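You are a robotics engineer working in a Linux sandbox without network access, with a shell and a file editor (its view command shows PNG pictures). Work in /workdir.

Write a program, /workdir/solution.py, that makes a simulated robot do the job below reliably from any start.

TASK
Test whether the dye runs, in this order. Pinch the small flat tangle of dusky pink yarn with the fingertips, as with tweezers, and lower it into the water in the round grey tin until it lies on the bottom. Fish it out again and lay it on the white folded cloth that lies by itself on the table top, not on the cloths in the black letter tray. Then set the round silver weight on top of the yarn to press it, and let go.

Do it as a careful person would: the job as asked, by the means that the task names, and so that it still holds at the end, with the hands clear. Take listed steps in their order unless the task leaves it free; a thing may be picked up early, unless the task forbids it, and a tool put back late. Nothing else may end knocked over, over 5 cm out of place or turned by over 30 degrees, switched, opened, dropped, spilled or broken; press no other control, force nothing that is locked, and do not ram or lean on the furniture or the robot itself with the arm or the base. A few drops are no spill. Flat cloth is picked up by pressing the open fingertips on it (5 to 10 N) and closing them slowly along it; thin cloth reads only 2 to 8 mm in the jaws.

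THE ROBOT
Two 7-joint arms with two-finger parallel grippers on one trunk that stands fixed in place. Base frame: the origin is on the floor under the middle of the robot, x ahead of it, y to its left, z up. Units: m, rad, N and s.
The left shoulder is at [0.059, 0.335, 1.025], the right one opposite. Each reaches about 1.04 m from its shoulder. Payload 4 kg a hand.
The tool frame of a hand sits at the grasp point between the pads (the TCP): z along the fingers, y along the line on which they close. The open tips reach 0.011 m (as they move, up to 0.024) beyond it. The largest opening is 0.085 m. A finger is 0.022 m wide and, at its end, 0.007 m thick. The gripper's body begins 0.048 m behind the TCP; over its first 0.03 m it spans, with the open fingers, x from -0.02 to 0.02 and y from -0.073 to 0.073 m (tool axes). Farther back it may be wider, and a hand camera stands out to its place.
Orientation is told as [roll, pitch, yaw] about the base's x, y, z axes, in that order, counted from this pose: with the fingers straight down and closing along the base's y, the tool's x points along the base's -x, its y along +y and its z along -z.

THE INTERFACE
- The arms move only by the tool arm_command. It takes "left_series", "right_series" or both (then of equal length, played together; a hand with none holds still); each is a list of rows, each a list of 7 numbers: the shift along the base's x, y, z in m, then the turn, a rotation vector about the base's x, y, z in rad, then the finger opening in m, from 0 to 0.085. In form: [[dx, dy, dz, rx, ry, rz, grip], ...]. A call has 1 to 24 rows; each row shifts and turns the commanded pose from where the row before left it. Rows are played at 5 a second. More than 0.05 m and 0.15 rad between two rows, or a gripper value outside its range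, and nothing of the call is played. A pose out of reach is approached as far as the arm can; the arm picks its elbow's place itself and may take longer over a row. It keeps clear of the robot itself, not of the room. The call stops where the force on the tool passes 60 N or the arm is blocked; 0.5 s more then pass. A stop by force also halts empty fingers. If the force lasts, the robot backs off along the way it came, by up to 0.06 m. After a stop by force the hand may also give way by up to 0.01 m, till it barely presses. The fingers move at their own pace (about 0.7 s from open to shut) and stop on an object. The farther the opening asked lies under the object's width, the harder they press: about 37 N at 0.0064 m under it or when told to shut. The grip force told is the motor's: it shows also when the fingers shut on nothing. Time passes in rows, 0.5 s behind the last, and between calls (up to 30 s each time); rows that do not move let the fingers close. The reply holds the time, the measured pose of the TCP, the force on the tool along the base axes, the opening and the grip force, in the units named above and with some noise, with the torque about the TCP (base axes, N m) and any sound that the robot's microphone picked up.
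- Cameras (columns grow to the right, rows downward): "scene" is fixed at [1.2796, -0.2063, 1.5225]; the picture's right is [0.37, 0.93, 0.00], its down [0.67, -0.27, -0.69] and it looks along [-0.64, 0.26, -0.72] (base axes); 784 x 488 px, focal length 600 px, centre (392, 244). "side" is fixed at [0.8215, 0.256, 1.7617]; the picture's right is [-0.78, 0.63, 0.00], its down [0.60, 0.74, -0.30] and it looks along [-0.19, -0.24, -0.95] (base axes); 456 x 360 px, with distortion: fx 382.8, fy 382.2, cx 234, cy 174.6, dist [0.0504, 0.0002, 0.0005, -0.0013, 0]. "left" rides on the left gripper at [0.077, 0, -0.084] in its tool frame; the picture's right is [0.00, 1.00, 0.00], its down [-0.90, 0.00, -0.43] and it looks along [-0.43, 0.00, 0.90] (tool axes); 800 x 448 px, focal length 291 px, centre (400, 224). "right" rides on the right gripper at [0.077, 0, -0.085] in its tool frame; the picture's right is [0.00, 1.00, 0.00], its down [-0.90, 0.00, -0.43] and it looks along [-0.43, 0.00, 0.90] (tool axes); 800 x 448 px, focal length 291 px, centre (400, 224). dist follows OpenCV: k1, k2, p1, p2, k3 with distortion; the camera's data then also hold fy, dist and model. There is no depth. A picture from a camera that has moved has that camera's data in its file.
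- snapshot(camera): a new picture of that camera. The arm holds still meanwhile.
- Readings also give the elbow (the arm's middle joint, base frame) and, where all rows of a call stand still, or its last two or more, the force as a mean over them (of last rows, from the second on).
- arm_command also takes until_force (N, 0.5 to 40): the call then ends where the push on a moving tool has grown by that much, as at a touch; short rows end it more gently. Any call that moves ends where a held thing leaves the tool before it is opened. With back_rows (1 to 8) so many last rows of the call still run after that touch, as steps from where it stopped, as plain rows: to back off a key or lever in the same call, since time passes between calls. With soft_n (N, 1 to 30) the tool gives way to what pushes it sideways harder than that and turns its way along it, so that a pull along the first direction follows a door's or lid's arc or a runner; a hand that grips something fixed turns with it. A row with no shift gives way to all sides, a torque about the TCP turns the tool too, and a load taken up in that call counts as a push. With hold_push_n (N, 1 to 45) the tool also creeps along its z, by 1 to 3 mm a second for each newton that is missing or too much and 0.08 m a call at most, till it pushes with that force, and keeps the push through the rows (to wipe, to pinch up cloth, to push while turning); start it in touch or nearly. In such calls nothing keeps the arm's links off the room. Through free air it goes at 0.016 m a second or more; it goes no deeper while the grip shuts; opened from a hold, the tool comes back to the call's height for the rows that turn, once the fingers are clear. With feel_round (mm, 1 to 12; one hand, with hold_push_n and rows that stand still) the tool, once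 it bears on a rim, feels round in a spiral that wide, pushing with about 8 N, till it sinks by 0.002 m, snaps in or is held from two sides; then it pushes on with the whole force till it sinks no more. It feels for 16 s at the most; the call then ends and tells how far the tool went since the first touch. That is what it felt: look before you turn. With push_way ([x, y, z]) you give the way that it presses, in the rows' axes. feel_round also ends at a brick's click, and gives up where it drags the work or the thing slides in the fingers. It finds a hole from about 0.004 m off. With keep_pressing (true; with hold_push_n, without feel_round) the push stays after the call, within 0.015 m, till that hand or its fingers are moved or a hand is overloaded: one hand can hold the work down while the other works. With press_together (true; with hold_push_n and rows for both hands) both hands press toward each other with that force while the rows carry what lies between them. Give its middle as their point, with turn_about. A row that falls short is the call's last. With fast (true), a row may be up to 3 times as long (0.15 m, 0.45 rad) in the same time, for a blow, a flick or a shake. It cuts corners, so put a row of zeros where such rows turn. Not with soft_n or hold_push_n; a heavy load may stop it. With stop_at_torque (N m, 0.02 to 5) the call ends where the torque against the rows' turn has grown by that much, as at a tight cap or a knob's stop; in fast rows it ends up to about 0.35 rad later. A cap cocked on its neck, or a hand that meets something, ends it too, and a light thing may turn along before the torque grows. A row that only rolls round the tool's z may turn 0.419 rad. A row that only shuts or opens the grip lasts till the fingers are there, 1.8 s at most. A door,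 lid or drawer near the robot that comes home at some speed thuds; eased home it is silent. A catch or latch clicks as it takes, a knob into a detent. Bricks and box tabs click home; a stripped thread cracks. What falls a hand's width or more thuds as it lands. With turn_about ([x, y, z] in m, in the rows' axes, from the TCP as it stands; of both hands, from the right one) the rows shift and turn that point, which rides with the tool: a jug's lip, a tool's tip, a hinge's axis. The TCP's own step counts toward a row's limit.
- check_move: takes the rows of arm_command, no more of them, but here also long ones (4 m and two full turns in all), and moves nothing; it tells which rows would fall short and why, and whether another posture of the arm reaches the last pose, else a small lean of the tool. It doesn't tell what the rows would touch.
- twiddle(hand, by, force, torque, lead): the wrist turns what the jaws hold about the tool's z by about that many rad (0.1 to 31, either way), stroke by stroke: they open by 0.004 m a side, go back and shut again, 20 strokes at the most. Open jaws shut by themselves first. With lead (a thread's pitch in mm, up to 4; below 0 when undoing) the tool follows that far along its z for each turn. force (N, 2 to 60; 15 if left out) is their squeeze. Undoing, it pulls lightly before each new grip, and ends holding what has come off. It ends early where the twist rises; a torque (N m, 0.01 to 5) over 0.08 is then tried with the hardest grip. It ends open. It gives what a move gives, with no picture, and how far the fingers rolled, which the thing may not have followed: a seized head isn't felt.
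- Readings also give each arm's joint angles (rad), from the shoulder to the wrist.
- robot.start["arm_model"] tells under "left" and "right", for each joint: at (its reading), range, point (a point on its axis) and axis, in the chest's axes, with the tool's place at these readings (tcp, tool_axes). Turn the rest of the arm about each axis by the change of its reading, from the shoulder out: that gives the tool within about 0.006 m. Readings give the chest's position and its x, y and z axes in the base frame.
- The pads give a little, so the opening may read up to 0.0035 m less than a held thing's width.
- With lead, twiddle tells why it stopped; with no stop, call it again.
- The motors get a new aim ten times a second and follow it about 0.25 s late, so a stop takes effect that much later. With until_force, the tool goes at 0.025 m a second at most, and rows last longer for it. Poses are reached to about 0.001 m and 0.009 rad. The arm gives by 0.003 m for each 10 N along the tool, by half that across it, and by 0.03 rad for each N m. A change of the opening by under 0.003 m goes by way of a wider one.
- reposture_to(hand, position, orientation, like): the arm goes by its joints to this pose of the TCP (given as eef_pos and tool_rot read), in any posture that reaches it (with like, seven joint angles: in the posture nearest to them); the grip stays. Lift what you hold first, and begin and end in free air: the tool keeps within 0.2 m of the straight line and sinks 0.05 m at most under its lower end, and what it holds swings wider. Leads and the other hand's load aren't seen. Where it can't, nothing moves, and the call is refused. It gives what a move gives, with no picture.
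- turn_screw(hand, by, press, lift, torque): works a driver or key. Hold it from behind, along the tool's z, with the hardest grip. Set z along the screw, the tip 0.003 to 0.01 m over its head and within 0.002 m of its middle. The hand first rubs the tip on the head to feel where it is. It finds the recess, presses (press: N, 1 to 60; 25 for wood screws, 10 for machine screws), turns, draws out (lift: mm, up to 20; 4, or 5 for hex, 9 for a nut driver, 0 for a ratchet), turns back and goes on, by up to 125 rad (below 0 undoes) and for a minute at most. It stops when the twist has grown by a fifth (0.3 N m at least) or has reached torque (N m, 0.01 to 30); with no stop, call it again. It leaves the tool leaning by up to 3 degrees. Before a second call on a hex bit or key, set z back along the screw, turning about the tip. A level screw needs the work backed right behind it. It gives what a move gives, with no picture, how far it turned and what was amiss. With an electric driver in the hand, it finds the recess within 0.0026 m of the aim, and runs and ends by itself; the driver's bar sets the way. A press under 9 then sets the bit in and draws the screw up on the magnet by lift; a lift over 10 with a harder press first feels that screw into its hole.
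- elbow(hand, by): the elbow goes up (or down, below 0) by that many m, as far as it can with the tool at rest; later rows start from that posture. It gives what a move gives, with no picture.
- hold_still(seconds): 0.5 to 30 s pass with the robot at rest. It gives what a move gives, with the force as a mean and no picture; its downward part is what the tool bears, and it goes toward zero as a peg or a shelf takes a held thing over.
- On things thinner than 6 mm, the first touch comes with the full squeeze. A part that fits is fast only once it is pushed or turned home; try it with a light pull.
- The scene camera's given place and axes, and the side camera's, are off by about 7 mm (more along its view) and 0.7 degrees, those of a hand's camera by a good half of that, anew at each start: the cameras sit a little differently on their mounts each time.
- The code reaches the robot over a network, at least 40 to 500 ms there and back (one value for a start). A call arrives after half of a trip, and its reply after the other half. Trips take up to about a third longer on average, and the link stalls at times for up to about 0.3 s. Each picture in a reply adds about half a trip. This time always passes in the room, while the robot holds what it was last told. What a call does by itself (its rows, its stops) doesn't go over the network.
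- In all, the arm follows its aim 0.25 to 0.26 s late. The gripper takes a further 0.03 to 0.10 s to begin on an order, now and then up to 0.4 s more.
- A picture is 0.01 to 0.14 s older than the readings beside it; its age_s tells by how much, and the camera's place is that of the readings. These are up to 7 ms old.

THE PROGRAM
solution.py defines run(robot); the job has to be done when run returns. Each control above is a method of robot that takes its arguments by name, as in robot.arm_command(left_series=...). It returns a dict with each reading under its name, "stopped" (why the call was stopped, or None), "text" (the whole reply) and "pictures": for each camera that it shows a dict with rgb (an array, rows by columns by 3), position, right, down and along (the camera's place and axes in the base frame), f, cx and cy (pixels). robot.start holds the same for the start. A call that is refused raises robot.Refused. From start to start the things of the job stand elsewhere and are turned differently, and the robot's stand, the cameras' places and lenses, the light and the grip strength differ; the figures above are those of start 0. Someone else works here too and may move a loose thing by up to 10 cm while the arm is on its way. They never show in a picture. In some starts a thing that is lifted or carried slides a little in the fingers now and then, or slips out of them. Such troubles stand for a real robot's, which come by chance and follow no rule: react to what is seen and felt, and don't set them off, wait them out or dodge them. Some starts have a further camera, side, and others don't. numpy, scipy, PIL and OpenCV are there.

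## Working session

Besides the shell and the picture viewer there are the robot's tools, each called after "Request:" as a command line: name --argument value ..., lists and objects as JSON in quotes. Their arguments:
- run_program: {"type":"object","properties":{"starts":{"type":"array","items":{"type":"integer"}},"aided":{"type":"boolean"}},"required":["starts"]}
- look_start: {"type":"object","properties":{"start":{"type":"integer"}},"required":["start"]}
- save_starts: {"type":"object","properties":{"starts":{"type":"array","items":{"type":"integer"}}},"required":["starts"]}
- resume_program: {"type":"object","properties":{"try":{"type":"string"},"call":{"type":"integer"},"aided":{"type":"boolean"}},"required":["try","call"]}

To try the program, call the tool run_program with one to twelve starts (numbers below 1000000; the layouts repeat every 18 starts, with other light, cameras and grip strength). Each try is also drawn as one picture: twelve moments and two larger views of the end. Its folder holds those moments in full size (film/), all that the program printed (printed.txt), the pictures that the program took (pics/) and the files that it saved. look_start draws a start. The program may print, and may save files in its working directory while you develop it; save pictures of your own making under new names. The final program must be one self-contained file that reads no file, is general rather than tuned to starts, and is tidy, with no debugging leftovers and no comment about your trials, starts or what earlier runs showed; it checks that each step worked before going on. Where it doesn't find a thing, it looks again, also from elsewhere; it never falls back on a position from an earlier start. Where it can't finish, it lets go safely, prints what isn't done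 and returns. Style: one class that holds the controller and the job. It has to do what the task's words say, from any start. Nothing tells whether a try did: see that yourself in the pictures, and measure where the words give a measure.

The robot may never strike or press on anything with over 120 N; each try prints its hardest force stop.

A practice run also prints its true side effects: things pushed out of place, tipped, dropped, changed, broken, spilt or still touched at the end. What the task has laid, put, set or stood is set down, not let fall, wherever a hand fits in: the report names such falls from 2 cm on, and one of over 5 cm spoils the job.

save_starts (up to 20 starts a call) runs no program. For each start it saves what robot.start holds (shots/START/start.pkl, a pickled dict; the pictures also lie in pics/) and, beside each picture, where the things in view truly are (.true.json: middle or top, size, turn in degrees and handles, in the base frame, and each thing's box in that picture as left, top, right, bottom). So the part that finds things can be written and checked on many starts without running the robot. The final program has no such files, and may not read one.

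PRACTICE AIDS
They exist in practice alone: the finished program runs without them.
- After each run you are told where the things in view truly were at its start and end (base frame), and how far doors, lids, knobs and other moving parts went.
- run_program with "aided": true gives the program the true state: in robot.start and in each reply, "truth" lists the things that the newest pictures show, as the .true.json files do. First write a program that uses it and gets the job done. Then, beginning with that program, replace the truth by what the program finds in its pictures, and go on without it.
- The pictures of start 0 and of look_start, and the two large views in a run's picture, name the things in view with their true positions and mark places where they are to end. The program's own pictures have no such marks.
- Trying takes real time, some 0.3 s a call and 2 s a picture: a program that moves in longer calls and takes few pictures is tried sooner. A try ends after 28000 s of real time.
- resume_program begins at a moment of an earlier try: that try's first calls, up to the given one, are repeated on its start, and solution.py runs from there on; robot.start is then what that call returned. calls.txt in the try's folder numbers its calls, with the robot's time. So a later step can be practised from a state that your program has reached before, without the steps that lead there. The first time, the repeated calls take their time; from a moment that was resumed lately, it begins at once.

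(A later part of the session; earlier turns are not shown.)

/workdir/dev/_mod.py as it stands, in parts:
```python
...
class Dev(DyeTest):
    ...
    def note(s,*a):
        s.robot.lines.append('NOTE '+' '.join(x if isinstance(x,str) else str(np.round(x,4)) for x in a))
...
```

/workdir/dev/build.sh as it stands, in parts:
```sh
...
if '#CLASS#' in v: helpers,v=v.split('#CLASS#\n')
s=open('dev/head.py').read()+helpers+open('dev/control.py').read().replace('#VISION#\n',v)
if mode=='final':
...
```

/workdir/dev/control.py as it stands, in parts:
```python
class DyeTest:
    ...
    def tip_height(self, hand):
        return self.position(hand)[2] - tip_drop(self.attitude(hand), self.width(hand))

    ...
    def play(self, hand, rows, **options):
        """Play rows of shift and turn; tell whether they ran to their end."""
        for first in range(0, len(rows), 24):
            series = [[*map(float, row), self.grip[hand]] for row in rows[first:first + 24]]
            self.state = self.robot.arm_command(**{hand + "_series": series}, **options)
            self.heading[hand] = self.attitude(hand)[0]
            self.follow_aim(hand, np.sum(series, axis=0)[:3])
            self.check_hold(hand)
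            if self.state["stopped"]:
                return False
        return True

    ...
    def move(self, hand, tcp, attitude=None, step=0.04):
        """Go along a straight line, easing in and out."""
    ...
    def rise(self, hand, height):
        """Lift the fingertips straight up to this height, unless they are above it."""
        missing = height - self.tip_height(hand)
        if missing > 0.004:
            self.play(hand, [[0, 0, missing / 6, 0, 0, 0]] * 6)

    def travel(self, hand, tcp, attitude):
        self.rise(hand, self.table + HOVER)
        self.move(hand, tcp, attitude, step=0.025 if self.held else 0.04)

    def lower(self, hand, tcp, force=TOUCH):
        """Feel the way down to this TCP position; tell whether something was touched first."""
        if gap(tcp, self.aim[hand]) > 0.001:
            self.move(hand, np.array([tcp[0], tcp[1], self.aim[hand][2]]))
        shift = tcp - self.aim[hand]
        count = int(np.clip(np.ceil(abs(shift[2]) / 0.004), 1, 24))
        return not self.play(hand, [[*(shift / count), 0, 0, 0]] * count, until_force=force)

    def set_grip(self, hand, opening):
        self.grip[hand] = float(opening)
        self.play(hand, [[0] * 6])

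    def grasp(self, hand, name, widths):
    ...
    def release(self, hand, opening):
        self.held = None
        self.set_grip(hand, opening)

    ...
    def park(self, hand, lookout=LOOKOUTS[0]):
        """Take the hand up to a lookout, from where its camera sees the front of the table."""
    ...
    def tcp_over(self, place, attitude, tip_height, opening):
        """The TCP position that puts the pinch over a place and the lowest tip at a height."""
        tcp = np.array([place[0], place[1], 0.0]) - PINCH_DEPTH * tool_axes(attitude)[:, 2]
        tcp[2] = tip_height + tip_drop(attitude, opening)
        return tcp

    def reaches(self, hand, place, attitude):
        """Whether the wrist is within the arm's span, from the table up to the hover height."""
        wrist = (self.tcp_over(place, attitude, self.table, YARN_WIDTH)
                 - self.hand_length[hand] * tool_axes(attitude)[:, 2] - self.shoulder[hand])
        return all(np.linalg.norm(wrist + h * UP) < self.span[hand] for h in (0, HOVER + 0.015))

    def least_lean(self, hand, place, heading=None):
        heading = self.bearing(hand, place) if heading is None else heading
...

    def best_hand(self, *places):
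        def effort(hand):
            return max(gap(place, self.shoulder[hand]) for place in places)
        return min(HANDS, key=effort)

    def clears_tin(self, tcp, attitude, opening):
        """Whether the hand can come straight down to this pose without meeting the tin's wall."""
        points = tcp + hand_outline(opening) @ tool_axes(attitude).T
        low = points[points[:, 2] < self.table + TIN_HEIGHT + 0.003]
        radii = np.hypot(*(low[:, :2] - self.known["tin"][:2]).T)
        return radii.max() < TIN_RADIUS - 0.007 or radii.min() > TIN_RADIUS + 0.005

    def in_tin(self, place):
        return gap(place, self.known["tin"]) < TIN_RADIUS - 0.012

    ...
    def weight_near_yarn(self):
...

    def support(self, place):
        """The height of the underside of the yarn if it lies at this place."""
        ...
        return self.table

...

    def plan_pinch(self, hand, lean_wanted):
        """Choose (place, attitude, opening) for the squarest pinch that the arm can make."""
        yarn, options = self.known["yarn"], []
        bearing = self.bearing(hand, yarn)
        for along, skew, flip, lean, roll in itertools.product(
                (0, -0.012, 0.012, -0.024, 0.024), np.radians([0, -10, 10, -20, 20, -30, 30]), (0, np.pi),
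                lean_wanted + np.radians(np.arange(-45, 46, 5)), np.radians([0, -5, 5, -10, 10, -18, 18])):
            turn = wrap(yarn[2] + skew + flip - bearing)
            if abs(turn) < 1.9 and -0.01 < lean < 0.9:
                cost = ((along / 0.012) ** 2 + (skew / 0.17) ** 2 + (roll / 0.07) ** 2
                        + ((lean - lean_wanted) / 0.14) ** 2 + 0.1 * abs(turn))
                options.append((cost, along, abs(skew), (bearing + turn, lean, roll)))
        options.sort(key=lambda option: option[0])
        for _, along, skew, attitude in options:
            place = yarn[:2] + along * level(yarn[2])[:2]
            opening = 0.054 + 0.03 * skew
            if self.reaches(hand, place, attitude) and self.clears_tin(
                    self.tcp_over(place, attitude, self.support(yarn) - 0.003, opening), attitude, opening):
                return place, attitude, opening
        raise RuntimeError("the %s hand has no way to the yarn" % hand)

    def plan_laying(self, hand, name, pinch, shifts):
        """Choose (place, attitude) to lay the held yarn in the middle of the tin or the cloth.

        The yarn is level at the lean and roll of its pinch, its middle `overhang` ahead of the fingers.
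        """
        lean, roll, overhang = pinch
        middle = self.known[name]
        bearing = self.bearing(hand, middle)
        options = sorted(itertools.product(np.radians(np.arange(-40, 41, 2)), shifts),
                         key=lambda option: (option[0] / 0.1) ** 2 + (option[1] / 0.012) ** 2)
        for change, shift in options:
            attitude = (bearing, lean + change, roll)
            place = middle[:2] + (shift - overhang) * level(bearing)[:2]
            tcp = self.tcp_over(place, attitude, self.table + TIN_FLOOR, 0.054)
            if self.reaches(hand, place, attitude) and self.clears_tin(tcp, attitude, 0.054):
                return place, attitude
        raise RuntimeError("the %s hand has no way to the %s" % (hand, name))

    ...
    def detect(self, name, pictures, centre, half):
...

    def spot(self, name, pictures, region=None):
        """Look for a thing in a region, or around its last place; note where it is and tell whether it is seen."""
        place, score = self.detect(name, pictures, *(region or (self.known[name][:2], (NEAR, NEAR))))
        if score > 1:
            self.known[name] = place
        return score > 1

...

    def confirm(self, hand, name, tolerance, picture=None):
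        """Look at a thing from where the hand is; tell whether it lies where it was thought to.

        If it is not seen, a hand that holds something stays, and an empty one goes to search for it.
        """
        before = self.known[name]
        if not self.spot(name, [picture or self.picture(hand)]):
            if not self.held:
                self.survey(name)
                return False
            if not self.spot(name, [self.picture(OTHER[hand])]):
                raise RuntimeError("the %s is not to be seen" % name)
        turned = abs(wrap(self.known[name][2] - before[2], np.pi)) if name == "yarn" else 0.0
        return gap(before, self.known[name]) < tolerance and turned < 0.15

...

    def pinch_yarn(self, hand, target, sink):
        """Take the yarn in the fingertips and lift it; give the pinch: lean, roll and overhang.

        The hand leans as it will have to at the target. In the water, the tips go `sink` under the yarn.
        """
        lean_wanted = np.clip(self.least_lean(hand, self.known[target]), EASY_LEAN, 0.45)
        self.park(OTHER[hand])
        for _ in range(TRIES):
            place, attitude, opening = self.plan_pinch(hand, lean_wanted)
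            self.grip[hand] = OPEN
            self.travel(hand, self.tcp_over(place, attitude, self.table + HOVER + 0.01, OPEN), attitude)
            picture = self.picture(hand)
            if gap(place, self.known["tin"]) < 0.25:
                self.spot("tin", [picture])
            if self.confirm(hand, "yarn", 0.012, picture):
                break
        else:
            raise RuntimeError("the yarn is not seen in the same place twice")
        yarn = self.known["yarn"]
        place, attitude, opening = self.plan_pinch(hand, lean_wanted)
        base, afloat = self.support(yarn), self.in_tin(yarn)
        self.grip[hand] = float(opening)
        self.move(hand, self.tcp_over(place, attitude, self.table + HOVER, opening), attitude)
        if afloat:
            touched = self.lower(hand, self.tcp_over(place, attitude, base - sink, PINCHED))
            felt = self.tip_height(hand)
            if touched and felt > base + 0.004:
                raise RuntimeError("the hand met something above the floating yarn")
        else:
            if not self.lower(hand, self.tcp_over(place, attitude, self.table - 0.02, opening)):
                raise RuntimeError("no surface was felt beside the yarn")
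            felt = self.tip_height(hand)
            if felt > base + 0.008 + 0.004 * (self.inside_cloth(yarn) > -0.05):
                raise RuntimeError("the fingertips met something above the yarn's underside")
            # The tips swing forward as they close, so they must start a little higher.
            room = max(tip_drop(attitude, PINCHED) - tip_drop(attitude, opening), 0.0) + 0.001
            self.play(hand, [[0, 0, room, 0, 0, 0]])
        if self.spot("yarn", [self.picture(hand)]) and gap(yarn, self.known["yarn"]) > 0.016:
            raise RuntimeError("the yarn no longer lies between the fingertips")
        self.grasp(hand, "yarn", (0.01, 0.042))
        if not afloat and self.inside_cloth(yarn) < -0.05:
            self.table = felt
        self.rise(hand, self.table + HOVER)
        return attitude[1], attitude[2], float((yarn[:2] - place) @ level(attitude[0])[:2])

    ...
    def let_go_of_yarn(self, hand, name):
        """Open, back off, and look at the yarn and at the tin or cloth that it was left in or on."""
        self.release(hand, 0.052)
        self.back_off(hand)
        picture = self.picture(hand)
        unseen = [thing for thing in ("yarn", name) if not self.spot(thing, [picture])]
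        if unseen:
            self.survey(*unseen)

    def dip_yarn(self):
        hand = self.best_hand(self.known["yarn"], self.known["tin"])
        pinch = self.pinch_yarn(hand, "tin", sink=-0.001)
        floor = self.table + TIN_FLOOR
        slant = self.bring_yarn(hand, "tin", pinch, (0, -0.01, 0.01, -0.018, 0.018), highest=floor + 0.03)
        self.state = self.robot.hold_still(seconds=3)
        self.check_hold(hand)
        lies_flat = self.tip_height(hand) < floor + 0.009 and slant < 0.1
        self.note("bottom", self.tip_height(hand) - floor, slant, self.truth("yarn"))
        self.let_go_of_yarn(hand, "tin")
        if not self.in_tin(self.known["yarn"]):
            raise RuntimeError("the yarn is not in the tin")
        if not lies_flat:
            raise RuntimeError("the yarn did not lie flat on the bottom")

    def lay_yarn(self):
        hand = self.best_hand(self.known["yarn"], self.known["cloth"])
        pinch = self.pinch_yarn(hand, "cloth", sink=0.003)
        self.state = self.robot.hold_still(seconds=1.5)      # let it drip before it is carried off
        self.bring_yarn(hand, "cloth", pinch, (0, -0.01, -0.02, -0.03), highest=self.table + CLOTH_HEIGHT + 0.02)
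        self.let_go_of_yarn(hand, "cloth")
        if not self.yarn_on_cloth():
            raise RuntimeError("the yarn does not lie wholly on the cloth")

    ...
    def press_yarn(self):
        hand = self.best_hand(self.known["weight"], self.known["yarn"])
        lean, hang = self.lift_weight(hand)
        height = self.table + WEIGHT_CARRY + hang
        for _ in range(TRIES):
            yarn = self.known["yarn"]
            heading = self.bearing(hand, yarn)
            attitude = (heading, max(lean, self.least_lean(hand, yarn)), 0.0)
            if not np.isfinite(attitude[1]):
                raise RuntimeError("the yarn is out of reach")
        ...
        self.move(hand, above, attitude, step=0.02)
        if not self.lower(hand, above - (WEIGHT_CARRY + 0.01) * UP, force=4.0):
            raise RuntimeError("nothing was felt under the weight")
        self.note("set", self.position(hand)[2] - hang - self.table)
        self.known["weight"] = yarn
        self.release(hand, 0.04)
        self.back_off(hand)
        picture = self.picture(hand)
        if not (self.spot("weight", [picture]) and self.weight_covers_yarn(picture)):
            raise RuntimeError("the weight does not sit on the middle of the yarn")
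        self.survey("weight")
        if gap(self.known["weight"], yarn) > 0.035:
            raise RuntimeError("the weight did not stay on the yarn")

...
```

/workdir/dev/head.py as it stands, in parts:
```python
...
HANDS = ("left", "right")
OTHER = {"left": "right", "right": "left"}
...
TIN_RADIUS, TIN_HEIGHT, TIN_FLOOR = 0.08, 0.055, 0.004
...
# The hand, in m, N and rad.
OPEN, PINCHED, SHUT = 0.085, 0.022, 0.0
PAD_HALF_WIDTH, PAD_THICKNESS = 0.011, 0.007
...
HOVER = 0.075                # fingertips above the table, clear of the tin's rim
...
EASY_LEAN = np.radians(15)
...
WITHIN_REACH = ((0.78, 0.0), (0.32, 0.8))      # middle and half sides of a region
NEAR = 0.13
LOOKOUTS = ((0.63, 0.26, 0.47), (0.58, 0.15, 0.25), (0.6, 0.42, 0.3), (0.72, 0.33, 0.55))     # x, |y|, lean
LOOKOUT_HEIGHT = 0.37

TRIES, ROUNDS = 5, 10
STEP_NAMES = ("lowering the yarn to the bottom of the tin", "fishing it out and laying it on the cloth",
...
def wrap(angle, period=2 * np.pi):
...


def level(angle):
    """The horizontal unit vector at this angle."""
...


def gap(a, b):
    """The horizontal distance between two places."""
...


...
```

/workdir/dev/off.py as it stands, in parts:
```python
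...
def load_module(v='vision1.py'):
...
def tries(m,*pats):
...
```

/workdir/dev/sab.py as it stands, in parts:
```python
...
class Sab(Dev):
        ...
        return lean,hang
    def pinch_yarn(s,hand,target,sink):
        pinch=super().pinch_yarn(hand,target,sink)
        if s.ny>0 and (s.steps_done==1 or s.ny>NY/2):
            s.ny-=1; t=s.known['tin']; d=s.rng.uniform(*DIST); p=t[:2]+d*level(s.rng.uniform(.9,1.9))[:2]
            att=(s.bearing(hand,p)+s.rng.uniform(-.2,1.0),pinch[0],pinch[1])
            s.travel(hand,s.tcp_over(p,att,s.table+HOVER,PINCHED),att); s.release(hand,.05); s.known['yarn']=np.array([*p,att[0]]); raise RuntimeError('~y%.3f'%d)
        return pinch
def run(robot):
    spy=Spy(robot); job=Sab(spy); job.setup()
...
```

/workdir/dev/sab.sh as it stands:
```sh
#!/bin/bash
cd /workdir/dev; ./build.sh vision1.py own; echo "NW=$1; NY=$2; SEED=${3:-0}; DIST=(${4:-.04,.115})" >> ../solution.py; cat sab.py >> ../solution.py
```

```bash
cd /workdir/dev; cp control.py control_b.py; python3 - <<'E'
s=open('control.py').read()
a=s.index('    def plan_pinch('); b=s.index('    def plan_laying(')
s=s[:a]+'''    def plan_pinch(self, target, at_hand=None):
        """Choose (hand, place, attitude, opening) for the squarest pinch that an arm can make.

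        The hand leans as it will have to at the target. One that is `at_hand` is preferred.
        """
        yarn, options = self.known["yarn"], []
        for hand in HANDS:
            bearing, lean_needed = self.bearing(hand, yarn), self.least_lean(hand, self.known[target])
            lean_wanted = np.clip(lean_needed, EASY_LEAN, 0.45)
            effort = (10 * self.stretch(hand, "yarn", target) + (max(lean_needed - lean_wanted, 0) / 0.14) ** 2
                      - 3 * (hand == at_hand))
            for along, skew, flip, lean, roll in itertools.product(
                    (0, -0.012, 0.012, -0.024, 0.024), np.radians([0, -10, 10, -20, 20, -30, 30]), (0, np.pi),
                    lean_wanted + np.radians(np.arange(-45, 46, 5)), np.radians([0, -5, 5, -10, 10, -18, 18])):
                turn = wrap(yarn[2] + skew + flip - bearing)
                if abs(turn) < 1.9 and -0.01 < lean < 0.9 and np.isfinite(effort):
                    cost = (effort + (along / 0.012) ** 2 + (skew / 0.17) ** 2 + (roll / 0.07) ** 2
                            + ((lean - lean_wanted) / 0.14) ** 2 + 0.1 * abs(turn))
                    options.append((cost, hand, along, abs(skew), (bearing + turn, lean, roll)))
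        for _, hand, along, skew, attitude in sorted(options):
            place = yarn[:2] + along * level(yarn[2])[:2]
            opening = 0.054 + 0.03 * skew
            if self.reaches(hand, place, attitude) and self.clears_tin(
                    self.tcp_over(place, attitude, self.support(yarn) - 0.003, opening), attitude, opening):
                return hand, place, attitude, opening
        raise RuntimeError("neither hand has a way to the yarn")

'''+s[b:]
a=s.index('    def best_hand('); b=s.index('    def clears_tin(')
s=s[:a]+'''    def stretch(self, hand, *names):
        """How far the farthest of these things is from the hand's shoulder."""
        return max(gap(self.known[name], self.shoulder[hand]) for name in names)

'''+s[b:]
a=s.index('    def pinch_yarn('); b=s.index('        base, afloat = self.support(yarn)')
s=s[:a]+'''    def pinch_yarn(self, target, sink):
        """Take the yarn in the fingertips and lift it; give the hand and its pinch: lean, roll and overhang.

        In the water, the tips go `sink` under the yarn.
        """
        plan = self.plan_pinch(target)
        for _ in range(TRIES):
            hand, place, attitude, _ = plan
            self.park(OTHER[hand])
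            self.grip[hand] = OPEN
            self.travel(hand, self.tcp_over(place, attitude, self.table + HOVER + 0.01, OPEN), attitude)
            picture = self.picture(hand)
            if gap(place, self.known["tin"]) < 0.25:
                self.spot("tin", [picture])
            steady = self.confirm(hand, "yarn", 0.012, picture)
            plan = self.plan_pinch(target, at_hand=hand)
            if steady and plan[0] == hand:
                break
        else:
            raise RuntimeError("the yarn is not seen in the same place twice")
        yarn, (_, place, attitude, opening) = self.known["yarn"], plan
'''+s[b:]
s=s.replace('''        return attitude[1], attitude[2], float((yarn[:2] - place) @ level(attitude[0])[:2])''','''        return hand, (attitude[1], attitude[2], float((yarn[:2] - place) @ level(attitude[0])[:2]))''')
s=s.replace('''        hand = self.best_hand(self.known["yarn"], self.known["tin"])
        pinch = self.pinch_yarn(hand, "tin", sink=-0.001)''','''        hand, pinch = self.pinch_yarn("tin", sink=-0.001)''')
s=s.replace('''        hand = self.best_hand(self.known["yarn"], self.known["cloth"])
        pinch = self.pinch_yarn(hand, "cloth", sink=0.003)''','''        hand, pinch = self.pinch_yarn("cloth", sink=0.003)''')
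s=s.replace('''hand = self.best_hand(self.known["weight"], self.known["yarn"])''','''hand = min(HANDS, key=lambda hand: self.stretch(hand, "weight", "yarn"))''')
a=s.index('    def spot('); b=s.index('    def confirm(')
s=s[:a]+'''    def spot(self, name, picture):
        """Look for a thing around its last place; note where it is and tell whether it is seen."""
        place, score = self.detect(name, [picture], self.known[name][:2], (NEAR, NEAR))
        if score > 1:
            self.known[name] = place
        return score > 1

    def survey(self, *names):
        """Find things anywhere within reach, going on to further lookouts while one is in doubt."""
        scores = dict.fromkeys(names, 1.0)
        for lookout in LOOKOUTS:
            for hand in HANDS:
                self.park(hand, lookout)
            pictures = [self.picture(hand) for hand in HANDS]
            for name in [name for name in names if scores[name] < BEYOND_DOUBT]:
                place, score = self.detect(name, pictures, *WITHIN_REACH)
                if score > scores[name]:
                    self.known[name], scores[name] = place, score
            doubtful = [name for name in names if scores[name] < BEYOND_DOUBT]
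            if doubtful == ["yarn"] and "weight" in names and self.weight_near_yarn():
                return           # the weight hides it; it is looked at again once that is lifted
            if not doubtful:
                return
        missing = [name for name in names if scores[name] == 1.0]
        if missing:
            raise LookupError("could not find the " + " or the ".join(missing))

'''+s[b:]
s=s.replace('self.spot("tin", [picture])','self.spot("tin", picture)').replace('self.spot(name, [picture or self.picture(hand)])','self.spot(name, picture or self.picture(hand))').replace('self.spot(name, [self.picture(OTHER[hand])])','self.spot(name, self.picture(OTHER[hand]))').replace('self.spot("yarn", [self.picture(hand)])','self.spot("yarn", self.picture(hand))').replace('self.spot(thing, [picture])','self.spot(thing, picture)').replace('self.spot("weight", [picture])','self.spot("weight", picture)')
open('control.py','w').write(s)
h=open('head.py').read()
h=h.replace('LOOKOUT_HEIGHT = 0.37\n','LOOKOUT_HEIGHT = 0.37\nBEYOND_DOUBT = 1.2           # a finder\'s score that needs no second opinion\n').replace('TRIES, ROUNDS = 5, 10','TRIES, ROUNDS = 5, 15')
open('head.py','w').write(h)
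b=open('sab.py').read()
b=b.replace('def pinch_yarn(s,hand,target,sink):\n        pinch=super().pinch_yarn(hand,target,sink)','def pinch_yarn(s,target,sink):\n        hand,pinch=super().pinch_yarn(target,sink)').replace('        return pinch\n','        return hand,pinch\n')
open('sab.py','w').write(b)
E
grep -n "spot(\|best_hand" control.py vision1.py; ./sab.sh 0 6; cat > t16.py <<'E'
from off import *
import time
m=load_module()
for t in tries(m,'01[024]*'):
    seen=set(); out=[]
    for c in t.d['cases']:
        if c['name']=='yarn' and max(c['half'])<.2 and c['step'] not in seen and c['step']<2:
            seen.add(c['step']); j=t.job; j.known=dict(c['known']); j.table=c['table']; t0=time.time()
            h,p,a,o=j.plan_pinch(('tin','cloth')[c['step']]); out.append('%s l%.0f r%.0f al%.0f %.2fs'%(h,np.degrees(a[1]),np.degrees(a[2]),1000*m.gap(p,j.known['yarn']),time.time()-t0))
    print(t.name,out)
E
python3 t16.py; ./sab.sh 0 6
```

```text
control.py:277:    def spot(self, name, picture):
control.py:310:        if not self.spot(name, picture or self.picture(hand)):
control.py:314:            if not self.spot(name, self.picture(OTHER[hand])):
control.py:334:                self.spot("tin", picture)
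control.py:359:        if self.spot("yarn", self.picture(hand)) and gap(yarn, self.known["yarn"]) > 0.016:
control.py:392:        unseen = [thing for thing in ("yarn", name) if not self.spot(thing, picture)]
control.py:488:        if not (self.spot("weight", picture) and self.weight_covers_yarn(picture)):
010_start32 ['right l15 r0 al0 0.02s', 'right l15 r0 al0 0.02s']
010_start36 ['right l15 r0 al0 0.03s', 'right l20 r0 al0 0.02s']
010_start37 ['right l25 r5 al12 0.03s', 'right l22 r0 al0 0.02s']
010_start38 ['right l15 r0 al0 0.02s', 'right l16 r0 al0 0.02s']
010_start39 ['right l15 r0 al0 0.03s', 'right l16 r0 al0 0.02s']
010_start40 ['right l20 r0 al0 0.03s', 'right l26 r0 al0 0.02s']
010_start41 ['right l15 r0 al0 0.02s', 'right l15 r0 al0 0.02s']
010_start42 ['right l20 r0 al0 0.02s', 'right l24 r0 al0 0.02s']
010_start43 ['right l15 r0 al0 0.03s', 'right l15 r0 al0 0.02s']
010_start44 ['right l20 r0 al0 0.02s', 'right l26 r0 al0 0.02s']
010_start45 ['right l15 r0 al0 0.02s', 'right l20 r0 al0 0.02s']
010_start46 ['right l15 r0 al0 0.02s', 'right l20 r0 al0 0.02s']
012_start122 ['right l15 r0 al0 0.05s', 'right l15 r0 al0 0.02s']
012_start158 ['right l15 r0 al0 0.02s', 'right l15 r0 al0 0.02s']
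012_start176 ['right l15 r0 al0 0.02s', 'right l15 r0 al0 0.02s']
012_start32 ['right l15 r0 al0 0.02s', 'right l15 r0 al0 0.02s']
012_start47 ['right l15 r0 al0 0.02s', 'right l22 r0 al0 0.02s']
012_start48 ['right l15 r0 al0 0.03s', 'right l15 r0 al0 0.03s']
012_start49 ['right l15 r0 al0 0.02s', 'right l26 r0 al0 0.02s']
014_start55 ['right l25 r5 al0 0.03s', 'right l22 r0 al0 0.02s']
014_start56 ['right l15 r0 al0 0.02s', 'right l16 r0 al0 0.02s']
014_start57 ['right l15 r0 al0 0.03s', 'right l16 r0 al0 0.02s']
014_start67 ['right l15 r0 al0 0.02s', 'right l26 r0 al0 0.02s']
```

Request:
run_program --starts '[58,59,60,61]' --aided true

```text
start 58: the program ran to its end; ended at 244 s after 110 calls; force stops 0; side effects: yarn ends was dropped, not set down; yarn tangle was let fall 6 cm into its place; picture: runs/015_start58/film.png
truly, at the start (base frame, m): yarn tangle middle [0.811, -0.091, 0.746], turned -43.0 degrees; striped tin middle [0.762, -0.267, 0.767], turned -108.0 degrees; folded cotton middle [0.784, 0.108, 0.745], turned 95.0 degrees; pattern weight middle [0.79, 0.322, 0.766], turned -73.0 degrees
truly, at the end (base frame, m): yarn tangle middle [0.792, -0.231, 0.759], turned 63.0 degrees; striped tin middle [0.763, -0.269, 0.767], turned -108.0 degrees; folded cotton middle [0.784, 0.108, 0.745], turned 95.0 degrees; pattern weight middle [0.79, 0.322, 0.766], turned -73.0 degrees; pin pot middle [0.77, -0.45, 0.752], turned -90.0 degrees; calico piece middle [0.978, -0.326, 0.854], its own corners [[0.911, -0.2, 0.816], [0.91, -0.438, 0.806], [1.069, -0.444, 0.856], [1.076, -0.21, 0.86]], 78% lying open
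Not done: lowering the yarn to the bottom of the tin; fishing it out and laying it on the cloth; setting the weight on it.

start 59: the program ran to its end; ended at 580 s after 235 calls; force stops 0; side effects: yarn ends was dropped, not set down; yarn tangle was let fall 8 cm into its place; picture: runs/015_start59/film.png
truly, at the start (base frame, m): yarn tangle middle [0.768, -0.062, 0.746], turned -44.0 degrees; striped tin middle [0.685, -0.235, 0.767], turned 30.0 degrees; folded cotton middle [0.683, 0.107, 0.745], turned 179.0 degrees; pattern weight middle [0.775, 0.532, 0.766], turned 162.0 degrees; pin pot middle [0.72, -0.45, 0.752], turned -90.0 degrees
truly, at the end (base frame, m): yarn tangle middle [0.693, -0.277, 0.759], turned 117.0 degrees; striped tin middle [0.685, -0.235, 0.767], turned 30.0 degrees; folded cotton middle [0.683, 0.107, 0.745], turned 179.0 degrees; pattern weight middle [0.775, 0.532, 0.766], turned 162.0 degrees; calico piece middle [0.928, -0.326, 0.854], its own corners [[0.861, -0.2, 0.816], [0.86, -0.437, 0.806], [1.019, -0.444, 0.856], [1.026, -0.21, 0.86]], 78% lying open; pin pot middle [0.72, -0.45, 0.752], turned -90.0 degrees
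truly, parts that move: copy key slides from 0 (shut) to 2 (open) mm: -0 at the start, -0 to -0 on the way, -0 at the end
Not done: lowering the yarn to the bottom of the tin; fishing it out and laying it on the cloth; setting the weight on it.

start 60: the program ran to its end; ended at 493 s after 223 calls; force stops 0; side effects: yarn ends was dropped, not set down; yarn tangle was let fall 6 cm into its place; picture: runs/015_start60/film.png
truly, at the start (base frame, m): yarn tangle middle [0.801, -0.186, 0.746], turned 44.0 degrees; striped tin middle [0.724, -0.332, 0.767], turned -179.0 degrees; folded cotton middle [0.741, 0.145, 0.745], turned -91.0 degrees; pattern weight middle [0.743, 0.323, 0.766], turned -12.0 degrees
truly, at the end (base frame, m): yarn tangle middle [0.754, -0.361, 0.759], turned -51.0 degrees; striped tin middle [0.724, -0.332, 0.767], turned -179.0 degrees; folded cotton middle [0.741, 0.145, 0.745], turned -91.0 degrees; pattern weight middle [0.743, 0.323, 0.766], turned -12.0 degrees; pin pot middle [0.77, -0.45, 0.752], turned -90.0 degrees; calico piece middle [0.978, -0.326, 0.854], its own corners [[0.911, -0.2, 0.816], [0.91, -0.438, 0.806], [1.069, -0.444, 0.856], [1.076, -0.21, 0.86]], 78% lying open
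Not done: lowering the yarn to the bottom of the tin; fishing it out and laying it on the cloth; setting the weight on it.

start 61: the program ran to its end; ended at 365 s after 187 calls; force stops 0; side effects: yarn ends was dropped, not set down; yarn tangle was let fall 7 cm into its place; picture: runs/015_start61/film.png
truly, at the start (base frame, m): yarn tangle middle [0.683, -0.145, 0.746], turned 160.0 degrees; striped tin middle [0.683, -0.382, 0.767], turned -176.0 degrees; folded cotton middle [0.689, 0.046, 0.745], turned 17.0 degrees; pattern weight middle [0.676, 0.245, 0.766], turned 103.0 degrees; pin pot middle [0.72, -0.5, 0.752], turned -90.0 degrees
truly, at the end (base frame, m): yarn tangle middle [0.692, -0.286, 0.746], turned -85.0 degrees; striped tin middle [0.684, -0.383, 0.767], turned -176.0 degrees; folded cotton middle [0.689, 0.046, 0.745], turned 17.0 degrees; pattern weight middle [0.676, 0.245, 0.766], turned 103.0 degrees; calico piece middle [0.928, -0.376, 0.854], its own corners [[0.861, -0.25, 0.816], [0.86, -0.487, 0.806], [1.019, -0.494, 0.856], [1.026, -0.26, 0.86]], 78% lying open; pin pot middle [0.72, -0.5, 0.752], turned -90.0 degrees
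truly, parts that move: easel back leg turns from 24 (shut) to 0 (open) degrees: -0 at the start, -0 to -0 on the way, -0 at the end; easel clamp slides from 0 (shut) to 30 (open) mm: -0 at the start, -0 to -0 on the way, -0 at the end
Not done: fishing it out and laying it on the cloth; setting the weight on it.
```

```bash
cd /workdir; for s in 58 59 60 61; do echo == $s; awk '/PRINT/{p=substr($0,7,70); if(p!=last) print p; last=p; want=1} /NOTE pic/{if(want){y=$5" "$6" "$7" "$8" "$9" "$10; if(y!=ly)print "   ",$3,y; ly=y; want=0}}' runs/015_start$s/trace.txt | head -30; done
```

```text
== 58
Setback: ~y0.091
    6 yarn [0.758, -0.153, 0.746] y122.0 t180
Setback: ~y0.078
    10 yarn [0.792, -0.231, 0.759] y63.0 t180
Setback: neither hand has a way to the yarn
Not done: lowering the yarn to the bottom of the tin; fishing it out a
== 59
Setback: ~y0.056
    6 yarn [0.711, -0.197, 0.781] y-37.0 t39
Setback: ~y0.065
    10 yarn [0.693, -0.196, 0.776] y-54.0 t33
Setback: ~y0.056
    16 yarn [0.693, -0.277, 0.759] y117.0 t180
Setback: neither hand has a way to the yarn
Not done: lowering the yarn to the bottom of the tin; fishing it out a
== 60
Setback: the fingers closed to 0.1 mm, not on the yarn
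    6 yarn [0.757, -0.135, 0.746] y40.0 t0
Setback: ~y0.060
    10 yarn [0.754, -0.361, 0.759] y-51.0 t180
Setback: neither hand has a way to the yarn
Not done: lowering the yarn to the bottom of the tin; fishing it out a
== 61
Setback: ~y0.098
    8 yarn [0.687, -0.249, 0.746] y-72.0 t180
Setback: the yarn no longer lies between the fingertips
    14 yarn [0.753, -0.185, 0.746] y-72.0 t180
Setback: ~y0.062
    20 yarn [0.656, -0.403, 0.759] y-128.0 t180
Setback: ~y0.076
    26 yarn [0.699, -0.41, 0.759] y-103.0 t180
Setback: ~y0.104
    38 yarn [0.692, -0.286, 0.746] y-85.0 t180
Setback: neither hand has a way to the yarn
Not done: fishing it out and laying it on the cloth; setting the weigh
```

```bash
cd /workdir/dev; grep -m1 -B12 "closed to 0.1" ../runs/015_start60/trace.txt | cut -c1-130; python3 - <<'E'
s=open('control.py').read()
s=s.replace('''    def in_tin(self, place):''','''    def has_room(self, hand, place, attitude, tip_height, opening):
        tcp = self.tcp_over(place, attitude, tip_height, opening)
        return self.reaches(hand, place, attitude) and self.clears_tin(tcp, attitude, opening)

    def in_tin(self, place):''')
s=s.replace('''        for _, hand, along, skew, attitude in sorted(options):
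            place = yarn[:2] + along * level(yarn[2])[:2]
            opening = 0.054 + 0.03 * skew
            if self.reaches(hand, place, attitude) and self.clears_tin(
                    self.tcp_over(place, attitude, self.support(yarn) - 0.003, opening), attitude, opening):
                return hand, place, attitude, opening
''','''        options.sort()
        for _, hand, along, skew, attitude in options:
            place, opening = yarn[:2] + along * level(yarn[2])[:2], ASTRIDE + 0.03 * skew
            if self.has_room(hand, place, attitude, self.support(yarn) - 0.003, opening):
                return hand, place, attitude, opening
        place = yarn[:2] + 0.1 * self.way_off_wall()
        for _, hand, _, _, attitude in options:
            if self.has_room(hand, place, attitude, self.table + TIN_FLOOR + 0.003, SHUT):
                return hand, place, attitude, SHUT
''')
s=s.replace('''        The hand leans as it will have to at the target. One that is `at_hand` is preferred.
''','''        The hand leans as it will have to at the target. One that is `at_hand` is preferred.
        If the tin's wall leaves no room for a pinch, the plan is for the shut fingers, to drag the yarn clear.
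''')
s=s.replace('''    def plan_pinch(''','''    def way_off_wall(self):
        """The shift that takes the yarn to the middle of the tin, or well away from its outside."""
        yarn, tin = self.known["yarn"], self.known["tin"]
        return (tin - yarn)[:2] if self.in_tin(yarn) else 0.05 * (yarn - tin)[:2] / gap(yarn, tin)

    def plan_pinch(''')
s=s.replace('''            tcp = self.tcp_over(place, attitude, self.table + TIN_FLOOR, 0.054)
            if self.reaches(hand, place, attitude) and self.clears_tin(tcp, attitude, 0.054):
''','''            if self.has_room(hand, place, attitude, self.table + TIN_FLOOR, ASTRIDE):
''')
s=s.replace('self.release(hand, 0.052)','self.release(hand, ASTRIDE - 0.002)')
a=s.index('    def pinch_yarn('); b=s.index('        base, afloat = self.support(yarn)')
s=s[:a]+'''    def approach_yarn(self, target):
        """Bring a hand over the yarn, look at it from there, and give the plan for that hand."""
        plan = self.plan_pinch(target)
        for _ in range(TRIES):
            hand, place, attitude, _ = plan
            self.park(OTHER[hand])
            self.grip[hand] = OPEN
            self.travel(hand, self.tcp_over(place, attitude, self.table + HOVER + 0.01, OPEN), attitude)
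            picture = self.picture(hand)
            if gap(place, self.known["tin"]) < 0.25:
                self.spot("tin", picture)
            steady = self.confirm(hand, "yarn", 0.012, picture)
            plan = self.plan_pinch(target, at_hand=hand)
            if steady and plan[0] == hand:
                _, place, attitude, self.grip[hand] = plan
                self.move(hand, self.tcp_over(place, attitude, self.table + HOVER, self.grip[hand]), attitude)
                return plan
        raise RuntimeError("the yarn is not seen in the same place twice")

    def drag_yarn(self, hand, place, attitude):
        """Draw the yarn away from the tin's wall under the shut fingertips."""
        way = self.way_off_wall()
        self.lower(hand, self.tcp_over(place, attitude, self.table - 0.01, SHUT))
        self.note("drag", self.tip_height(hand) - self.table, np.degrees(attitude))
        if self.tip_height(hand) > self.table + 0.03:
            raise RuntimeError("the fingertips met something above the yarn")
        self.play(hand, [[*(way / 12), 0, 0, 0, 0]] * 12, hold_push_n=4, push_way=[0, 0, -1])
        self.known["yarn"] = self.known["yarn"] + [*way, 0]
        self.rise(hand, self.table + HOVER)

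    def pinch_yarn(self, target, sink):
        """Take the yarn in the fingertips and lift it; give the hand and its pinch: lean, roll and overhang.

        In the water, the tips go `sink` under the yarn.
        """
        for _ in range(TRIES):
            hand, place, attitude, opening = self.approach_yarn(target)
            if opening != SHUT:
                break
            self.drag_yarn(hand, place, attitude)
        else:
            raise RuntimeError("the yarn does not come away from the tin's wall")
        yarn = self.known["yarn"]
'''+s[b:]
s=s.replace('''        self.grip[hand] = float(opening)
        self.move(hand, self.tcp_over(place, attitude, self.table + HOVER, opening), attitude)
        if afloat:''','''        if afloat:''')
s=s.replace("series = [[*map(float, row), self.grip[hand]] for row in rows[first:first + 24]]","series = [[*map(float, row), float(self.grip[hand])] for row in rows[first:first + 24]]").replace("self.grip[hand] = float(opening)","self.grip[hand] = opening")
open('control.py','w').write(s)
h=open('head.py').read()
h=h.replace('OPEN, PINCHED, SHUT = 0.085, 0.022, 0.0','OPEN, ASTRIDE, PINCHED, SHUT = 0.085, 0.054, 0.022, 0.0      # openings')
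open('head.py','w').write(h)
E
./sab.sh 0 6; cat > yr.sh <<'E'
for d in /workdir/runs/$1*; do echo == $d; awk '/NOTE drag/{print "  ",$0; want=1; next} /PRINT/{p=substr($0,7,70); if(p!=last) print p; last=p; want=1} /NOTE pic/{if(want){y=$5" "$6" "$7" "$8" "$9" "$10; print "   ",$3,y; want=0}}' $d/trace.txt | tr '\n' '|' | sed 's/Setback: //g; s/   */ /g' | cut -c1-1400; echo; done
E
chmod +x yr.sh
```

```text
r t23.1 n13  [0.7991, -0.187, 0.8389] F[-0.4, 0.8, 0.4] w0.0856 g0 q[0.3,1.1,-0.0,0.7,0.4,1.2,-1.1] e1.20  
NOTE pic 4 right yarn [0.801, -0.186, 0.746] y44.0 t0 weight [0.743, 0.323, 0.766] y-12.0 t0
NOTE det tin 1.06 err [ 1.1 -0.7] 
NOTE size 0.0996 0.0372
NOTE det yarn 2.16 err [ 2.7 -2.7] -2.0
r t25.2 n6  [0.7908, -0.1758, 0.8383] F[-0.4, 0.7, 0.3] w0.0544 g0 q[0.3,1.2,0.0,0.6,0.3,1.3,-1.3] e1.18  
r t30.1 n24 3.0 [0.7908, -0.1758, 0.7626] F[0.1, 0.2, 1.5] w0.0544 g0 q[0.3,1.3,0.0,0.6,0.3,1.1,-1.3] e1.15 stopped in row 21 (rig
r t30.9 n1  [0.7908, -0.176, 0.7669] F[-0.3, 0.4, -1.4] w0.0544 g0 q[0.3,1.3,0.0,0.6,0.3,1.1,-1.3] e1.16  
NOTE pic 5 right yarn [0.77, -0.143, 0.746] y45.0 t0 weight [0.743, 0.323, 0.766] y-12.0 t0
NOTE size 0.0605 0.0372
NOTE det yarn 0.00 none
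r t32.5 n1  [0.7907, -0.1762, 0.7664] F[0.6, 0.9, 0.1] w0.0001 g30 q[0.3,1.3,0.0,0.6,0.3,1.1,-1.3] e1.16  
PRINT Setback: the fingers closed to 0.1 mm, not on the yarn
```

Request:
run_program --starts '[58,59,60,61]' --aided true

```text
start 58: the program ran to its end; ended at 591 s after 266 calls; force stops 0; side effects: striped tin was pushed out of place; picture: runs/016_start58/film.png
truly, at the start (base frame, m): yarn tangle middle [0.811, -0.091, 0.746], turned -43.0 degrees; striped tin middle [0.762, -0.267, 0.767], turned -108.0 degrees; folded cotton middle [0.784, 0.108, 0.745], turned 95.0 degrees; pattern weight middle [0.79, 0.322, 0.766], turned -73.0 degrees
truly, at the end (base frame, m): yarn tangle middle [0.788, 0.106, 0.757], turned 120.0 degrees; striped tin middle [0.752, -0.321, 0.767], turned -109.0 degrees; folded cotton middle [0.784, 0.108, 0.745], turned 95.0 degrees; pattern weight middle [0.785, 0.105, 0.79], turned -89.0 degrees; pin pot middle [0.77, -0.45, 0.752], turned -90.0 degrees; calico piece middle [0.978, -0.326, 0.854], its own corners [[0.911, -0.2, 0.816], [0.91, -0.438, 0.806], [1.069, -0.444, 0.856], [1.076, -0.21, 0.86]], 78% lying open
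truly, parts that move: copy key slides from 0 (shut) to 2 (open) mm: -0 at the start, -0 to -0 on the way, -0 at the end; copier power key slides from 0 (shut) to 2 (open) mm: -0 at the start, -0 to -0 on the way, -0 at the end
Done: the dipped yarn lies on the cloth under the weight.

start 59: the program ran to its end; ended at 693 s after 339 calls; force stops 0; side effects: none; picture: runs/016_start59/film.png
truly, at the start (base frame, m): yarn tangle middle [0.768, -0.062, 0.746], turned -44.0 degrees; striped tin middle [0.685, -0.235, 0.767], turned 30.0 degrees; folded cotton middle [0.683, 0.107, 0.745], turned 179.0 degrees; pattern weight middle [0.775, 0.532, 0.766], turned 162.0 degrees; pin pot middle [0.72, -0.45, 0.752], turned -90.0 degrees
truly, at the end (base frame, m): yarn tangle middle [0.685, 0.107, 0.757], turned -57.0 degrees; striped tin middle [0.688, -0.249, 0.767], turned 30.0 degrees; folded cotton middle [0.683, 0.107, 0.745], turned 179.0 degrees; pattern weight middle [0.688, 0.11, 0.789], turned 126.0 degrees; calico piece middle [0.928, -0.326, 0.854], its own corners [[0.861, -0.2, 0.816], [0.86, -0.437, 0.806], [1.019, -0.444, 0.856], [1.026, -0.21, 0.86]], 78% lying open; pin pot middle [0.72, -0.45, 0.752], turned -90.0 degrees
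truly, parts that move: copy key slides from 0 (shut) to 2 (open) mm: -0 at the start, -0 to -0 on the way, -0 at the end
Done: the dipped yarn lies on the cloth under the weight.

start 60: the program ran to its end; ended at 961 s after 532 calls; force stops 0; side effects: none; picture: runs/016_start60/film.png
truly, at the start (base frame, m): yarn tangle middle [0.801, -0.186, 0.746], turned 44.0 degrees; striped tin middle [0.724, -0.332, 0.767], turned -179.0 degrees; folded cotton middle [0.741, 0.145, 0.745], turned -91.0 degrees; pattern weight middle [0.743, 0.323, 0.766], turned -12.0 degrees
truly, at the end (base frame, m): yarn tangle middle [0.757, 0.149, 0.757], turned 135.0 degrees; striped tin middle [0.726, -0.379, 0.767], turned 168.0 degrees; folded cotton middle [0.741, 0.145, 0.745], turned -91.0 degrees; pattern weight middle [0.759, 0.153, 0.79], turned -25.0 degrees; calico piece middle [0.978, -0.326, 0.854], its own corners [[0.911, -0.2, 0.816], [0.91, -0.438, 0.806], [1.069, -0.444, 0.856], [1.076, -0.21, 0.86]], 78% lying open; pin pot middle [0.775, -0.465, 0.752], turned -79.0 degrees
truly, parts that move: copy key slides from 0 (shut) to 2 (open) mm: -0 at the start, -0 to -0 on the way, -0 at the end; copier power key slides from 0 (shut) to 2 (open) mm: -0 at the start, -0 to -0 on the way, -0 at the end
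Done: the dipped yarn lies on the cloth under the weight.

start 61: the program ran to its end; ended at 1207 s after 642 calls; force stops 0; side effects: striped tin was pushed out of place; picture: runs/016_start61/film.png
truly, at the start (base frame, m): yarn tangle middle [0.683, -0.145, 0.746], turned 160.0 degrees; striped tin middle [0.683, -0.382, 0.767], turned -176.0 degrees; folded cotton middle [0.689, 0.046, 0.745], turned 17.0 degrees; pattern weight middle [0.676, 0.245, 0.766], turned 103.0 degrees; pin pot middle [0.72, -0.5, 0.752], turned -90.0 degrees
truly, at the end (base frame, m): yarn tangle middle [0.781, -0.35, 0.755], turned -46.0 degrees; striped tin middle [0.694, -0.431, 0.767], turned 177.0 degrees; folded cotton middle [0.689, 0.046, 0.745], turned 17.0 degrees; pattern weight middle [0.676, 0.245, 0.766], turned 103.0 degrees; calico piece middle [0.928, -0.376, 0.854], its own corners [[0.861, -0.25, 0.816], [0.86, -0.487, 0.806], [1.019, -0.494, 0.856], [1.026, -0.26, 0.86]], 78% lying open
truly, parts that move: easel back leg turns from 24 (shut) to 0 (open) degrees: -0 at the start, -0 to -0 on the way, -0 at the end; easel clamp slides from 0 (shut) to 30 (open) mm: -0 at the start, -0 to -0 on the way, -0 at the end
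Not done: fishing it out and laying it on the cloth; setting the weight on it.
```

```bash
cd /workdir/dev; ./yr.sh 016
```

```text
== /workdir/runs/016_start58
~y0.091| 6 yarn [0.757, -0.145, 0.755] y71.0 t105|the fingers closed to 8.7 mm, not on the yarn| 10 yarn [0.761, -0.171, 0.746] y81.0 t180|~y0.078| 14 yarn [0.767, -0.185, 0.746] y80.0 t180| NOTE drag 0.0126 [-20.3348 30. -5. ]| 17 yarn [0.768, -0.185, 0.746] y80.0 t180|~y0.068| 20 yarn [0.723, -0.323, 0.76] y-126.0 t0|the right hand has no way to the tin| 25 yarn [0.723, -0.325, 0.76] y-126.0 t0| 29 yarn [0.724, -0.326, 0.76] y-126.0 t0| NOTE drag 0.0164 [-39.7541 10. -5. ]| 32 yarn [0.758, -0.304, 0.76] y-123.0 t0|~y0.084| 38 yarn [0.766, -0.19, 0.746] y90.0 t180|~y0.062|reposture [0.202, 0.295, 0.063, 1.41, 0.056, 0.969, -0.168]| 42 yarn [0.784, -0.205, 0.755] y122.0 t105|neither hand has a way to the yarn| 46 yarn [0.784, -0.205, 0.755] y122.0 t105| 48 yarn [0.784, -0.205, 0.755] y122.0 t105| 50 yarn [0.784, -0.205, 0.755] y122.0 t105| 52 yarn [0.784, -0.205, 0.755] y122.0 t105| 54 yarn [0.784, -0.205, 0.755] y122.0 t105| 56 yarn [0.784, -0.205, 0.755] y122.0 t105| 58 yarn [0.784, -0.205, 0.755] y122.0 t105| 60 yarn [0.784, -0.205, 0.755] y122.0 t105| 62 yarn [0.784, -0.205, 0.755] y122.0 t105| 64 yarn [0.784, -0.205, 0.755] y122.0 t105| NOTE drag 0.0318 [ -4.7434 20.7831 -10. ]|the fingertips met something above the yarn| 67 yarn [0.784, -0.217, 0.746] y92.0 t180| NOTE drag 0.0127 [ 2.3913 10.7831 -5. ]| 70 yarn [0.784, -0.214, 0.746] y89.0 t180| NOTE drag 0.0125 [-10.0795

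== /workdir/runs/016_start59
~y0.056| 6 yarn [0.714, -0.19, 0.784] y-34.0 t46|the yarn is not seen in the same place twice| 23 yarn [0.714, -0.19, 0.784] y-34.0 t46| 42 yarn [0.714, -0.19, 0.784] y-34.0 t46| 59 yarn [0.714, -0.19, 0.784] y-34.0 t46| 76 yarn [0.714, -0.19, 0.784] y-34.0 t46| 93 yarn [0.714, -0.19, 0.784] y-34.0 t46| 110 yarn [0.714, -0.19, 0.784] y-34.0 t46|~y0.065| 114 yarn [0.675, -0.142, 0.755] y73.0 t105| NOTE drag 0.0308 [ 11.7756 15. -10. ]|the fingertips met something above the yarn| 117 yarn [0.672, -0.125, 0.746] y94.0 t180|~y0.056| 121 yarn [0.713, -0.256, 0.759] y-7.0 t180|~y0.059| 129 yarn [0.705, -0.212, 0.759] y-98.0 t180|the fingers closed to 0.0 mm, not on the yarn| 133 yarn [0.695, -0.196, 0.759] y-97.0 t180| NOTE drag 0.017 [-6.1647 10. 5. ]| 136 yarn [0.687, -0.245, 0.759] y-99.0 t180|~y0.064| 138 yarn [0.666, -0.26, 0.759] y-104.0 t180|~y0.041| 142 yarn [0.696, -0.214, 0.759] y-74.0 t180|Done: the dipped yarn lies on the cloth under the weight.|

== /workdir/runs/016_start60
~y0.060| 6 yarn [0.721, -0.377, 0.759] y-90.0 t180| NOTE drag 0.0165 [ 1.2053 10. -5. ]| 9 yarn [0.723, -0.331, 0.759] y-90.0 t180|~y0.100| 11 yarn [0.744, -0.224, 0.755] y-79.0 t105|the fingers closed to 8.4 mm, not on the yarn| 15 yarn [0.751, -0.228, 0.755] y-20.0 t105|the fingers closed to 8.5 mm, not on the yarn| 20 yarn [0.758, -0.229, 0.755] y-14.0 t105|the fingers closed to 7.9 mm, not on the yarn| 25 yarn [0.761, -0.231, 0.755] y-18.0 t105|the fingers closed to 8.2 mm, not on the yarn| 34 yarn [0.769, -0.234, 0.755] y-12.0 t105|the fingers closed to 8.1 mm, not on the yarn| 39 yarn [0.773, -0.236, 0.755] y-16.0 t105|the fingers closed to 7.9 mm, not on the yarn| 44 yarn [0.778, -0.24, 0.755] y-21.0 t105|the fingers closed to 8.3 mm, not on the yarn| 48 yarn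 [0.782, -0.243, 0.755] y-23.0 t105|the fingers closed to 7.8 mm, not on the yarn| 56 yarn [0.786, -0.246, 0.755] y-27.0 t105|the fingers closed to 8.5 mm, not on the yarn| 64 yarn [0.791, -0.251, 0.755] y-31.0 t105|the fingers closed to 8.2 mm, not on the yarn| 72 yarn [0.795, -0.255, 0.755] y-35.0 t105|the fingers closed to 8.1 mm, not on the yarn| 80 yarn [0.802, -0.259, 0.755] y-29.0 t105|the fingers closed to 8.4 mm, not on the yarn| 88 yarn [0.807, -0.264, 0.755] y-33.0 t105|the fingers closed to 8.3 mm, not on the yarn| 96 yarn [0.81, -0.269, 0.755] y-37.0 t105| 104 yarn [0.814, -0.274, 0.755] y-42.0 t105|the 

== /workdir/runs/016_start61
~y0.098| 8 yarn [0.693, -0.257, 0.746] y-66.0 t180|~y0.062| 14 yarn [0.655, -0.403, 0.759] y-117.0 t180|~y0.076| 20 yarn [0.708, -0.391, 0.759] y-135.0 t180|~y0.104| 32 yarn [0.689, -0.277, 0.746] y-71.0 t180|~y0.102| 36 yarn [0.647, -0.272, 0.755] y-88.0 t105|the fingers closed to 8.4 mm, not on the yarn| 42 yarn [0.656, -0.299, 0.746] y-80.0 t180|~y0.059|reposture [0.22, 0.298, 0.087, 1.405, 0.051, 0.976, -0.166]| 48 yarn [0.672, -0.304, 0.755] y-16.0 t105|the yarn is not seen in the same place twice| 65 yarn [0.672, -0.304, 0.755] y-16.0 t105|the fingers closed to 8.4 mm, not on the yarn| 73 yarn [0.675, -0.296, 0.755] y13.0 t105|the fingers closed to 8.9 mm, not on the yarn| 77 yarn [0.679, -0.297, 0.755] y13.0 t105|the fingers closed to 8.2 mm, not on the yarn| 81 yarn [0.681, -0.297, 0.755] y12.0 t105| 85 yarn [0.684, -0.297, 0.755] y11.0 t105| 89 yarn [0.686, -0.296, 0.755] y11.0 t105| 93 yarn [0.691, -0.297, 0.755] y8.0 t105|the fingers closed to 8.4 mm, not on the yarn| 97 yarn [0.694, -0.298, 0.755] y5.0 t105|the fingers closed to 8.5 mm, not on the yarn| 101 yarn [0.697, -0.299, 0.755] y3.0 t105|the fingers closed to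 8.4 mm, not on the yarn| 105 yarn [0.701, -0.299, 0.755] y0.0 t105|the fingers closed to 8.5 mm, not on the yarn| 109 yarn [0.704, -0.3, 0.755] y-2.0 t105|the fingers closed to 8.4 mm, not on the yarn| 113 yarn [0.706, -0.3, 0.755] y-4.0 t105|the fingers
```

```bash
cd /workdir/dev; cat > t17.py <<'E'
import pickle,sys,numpy as np
for s in sys.argv[1:]:
    d=pickle.load(open('/workdir/runs/%s/log.pkl'%s,'rb')); last=None; out=[]
    for p in d['pics']:
        t=np.array(p['truth']['tin']['centre'][:2])
        if last is not None and np.linalg.norm(t-last)>.0025: out.append('%d:%.0f'%(p['id'],1000*np.linalg.norm(t-last)))
        last=t
    print(s,' '.join(out))
E
python3 t17.py 016_start58 016_start59 016_start60 016_start61 015_start58 015_start59 015_start60 015_start61
```

```text
016_start58 14:13 20:19 67:16 75:6
016_start59 117:15 133:3
016_start60 15:8 20:4 34:6 80:5 118:7 170:10
016_start61 36:19 48:8 73:9 132:3 173:7
015_start58 
015_start59 
015_start60 
015_start61 
```

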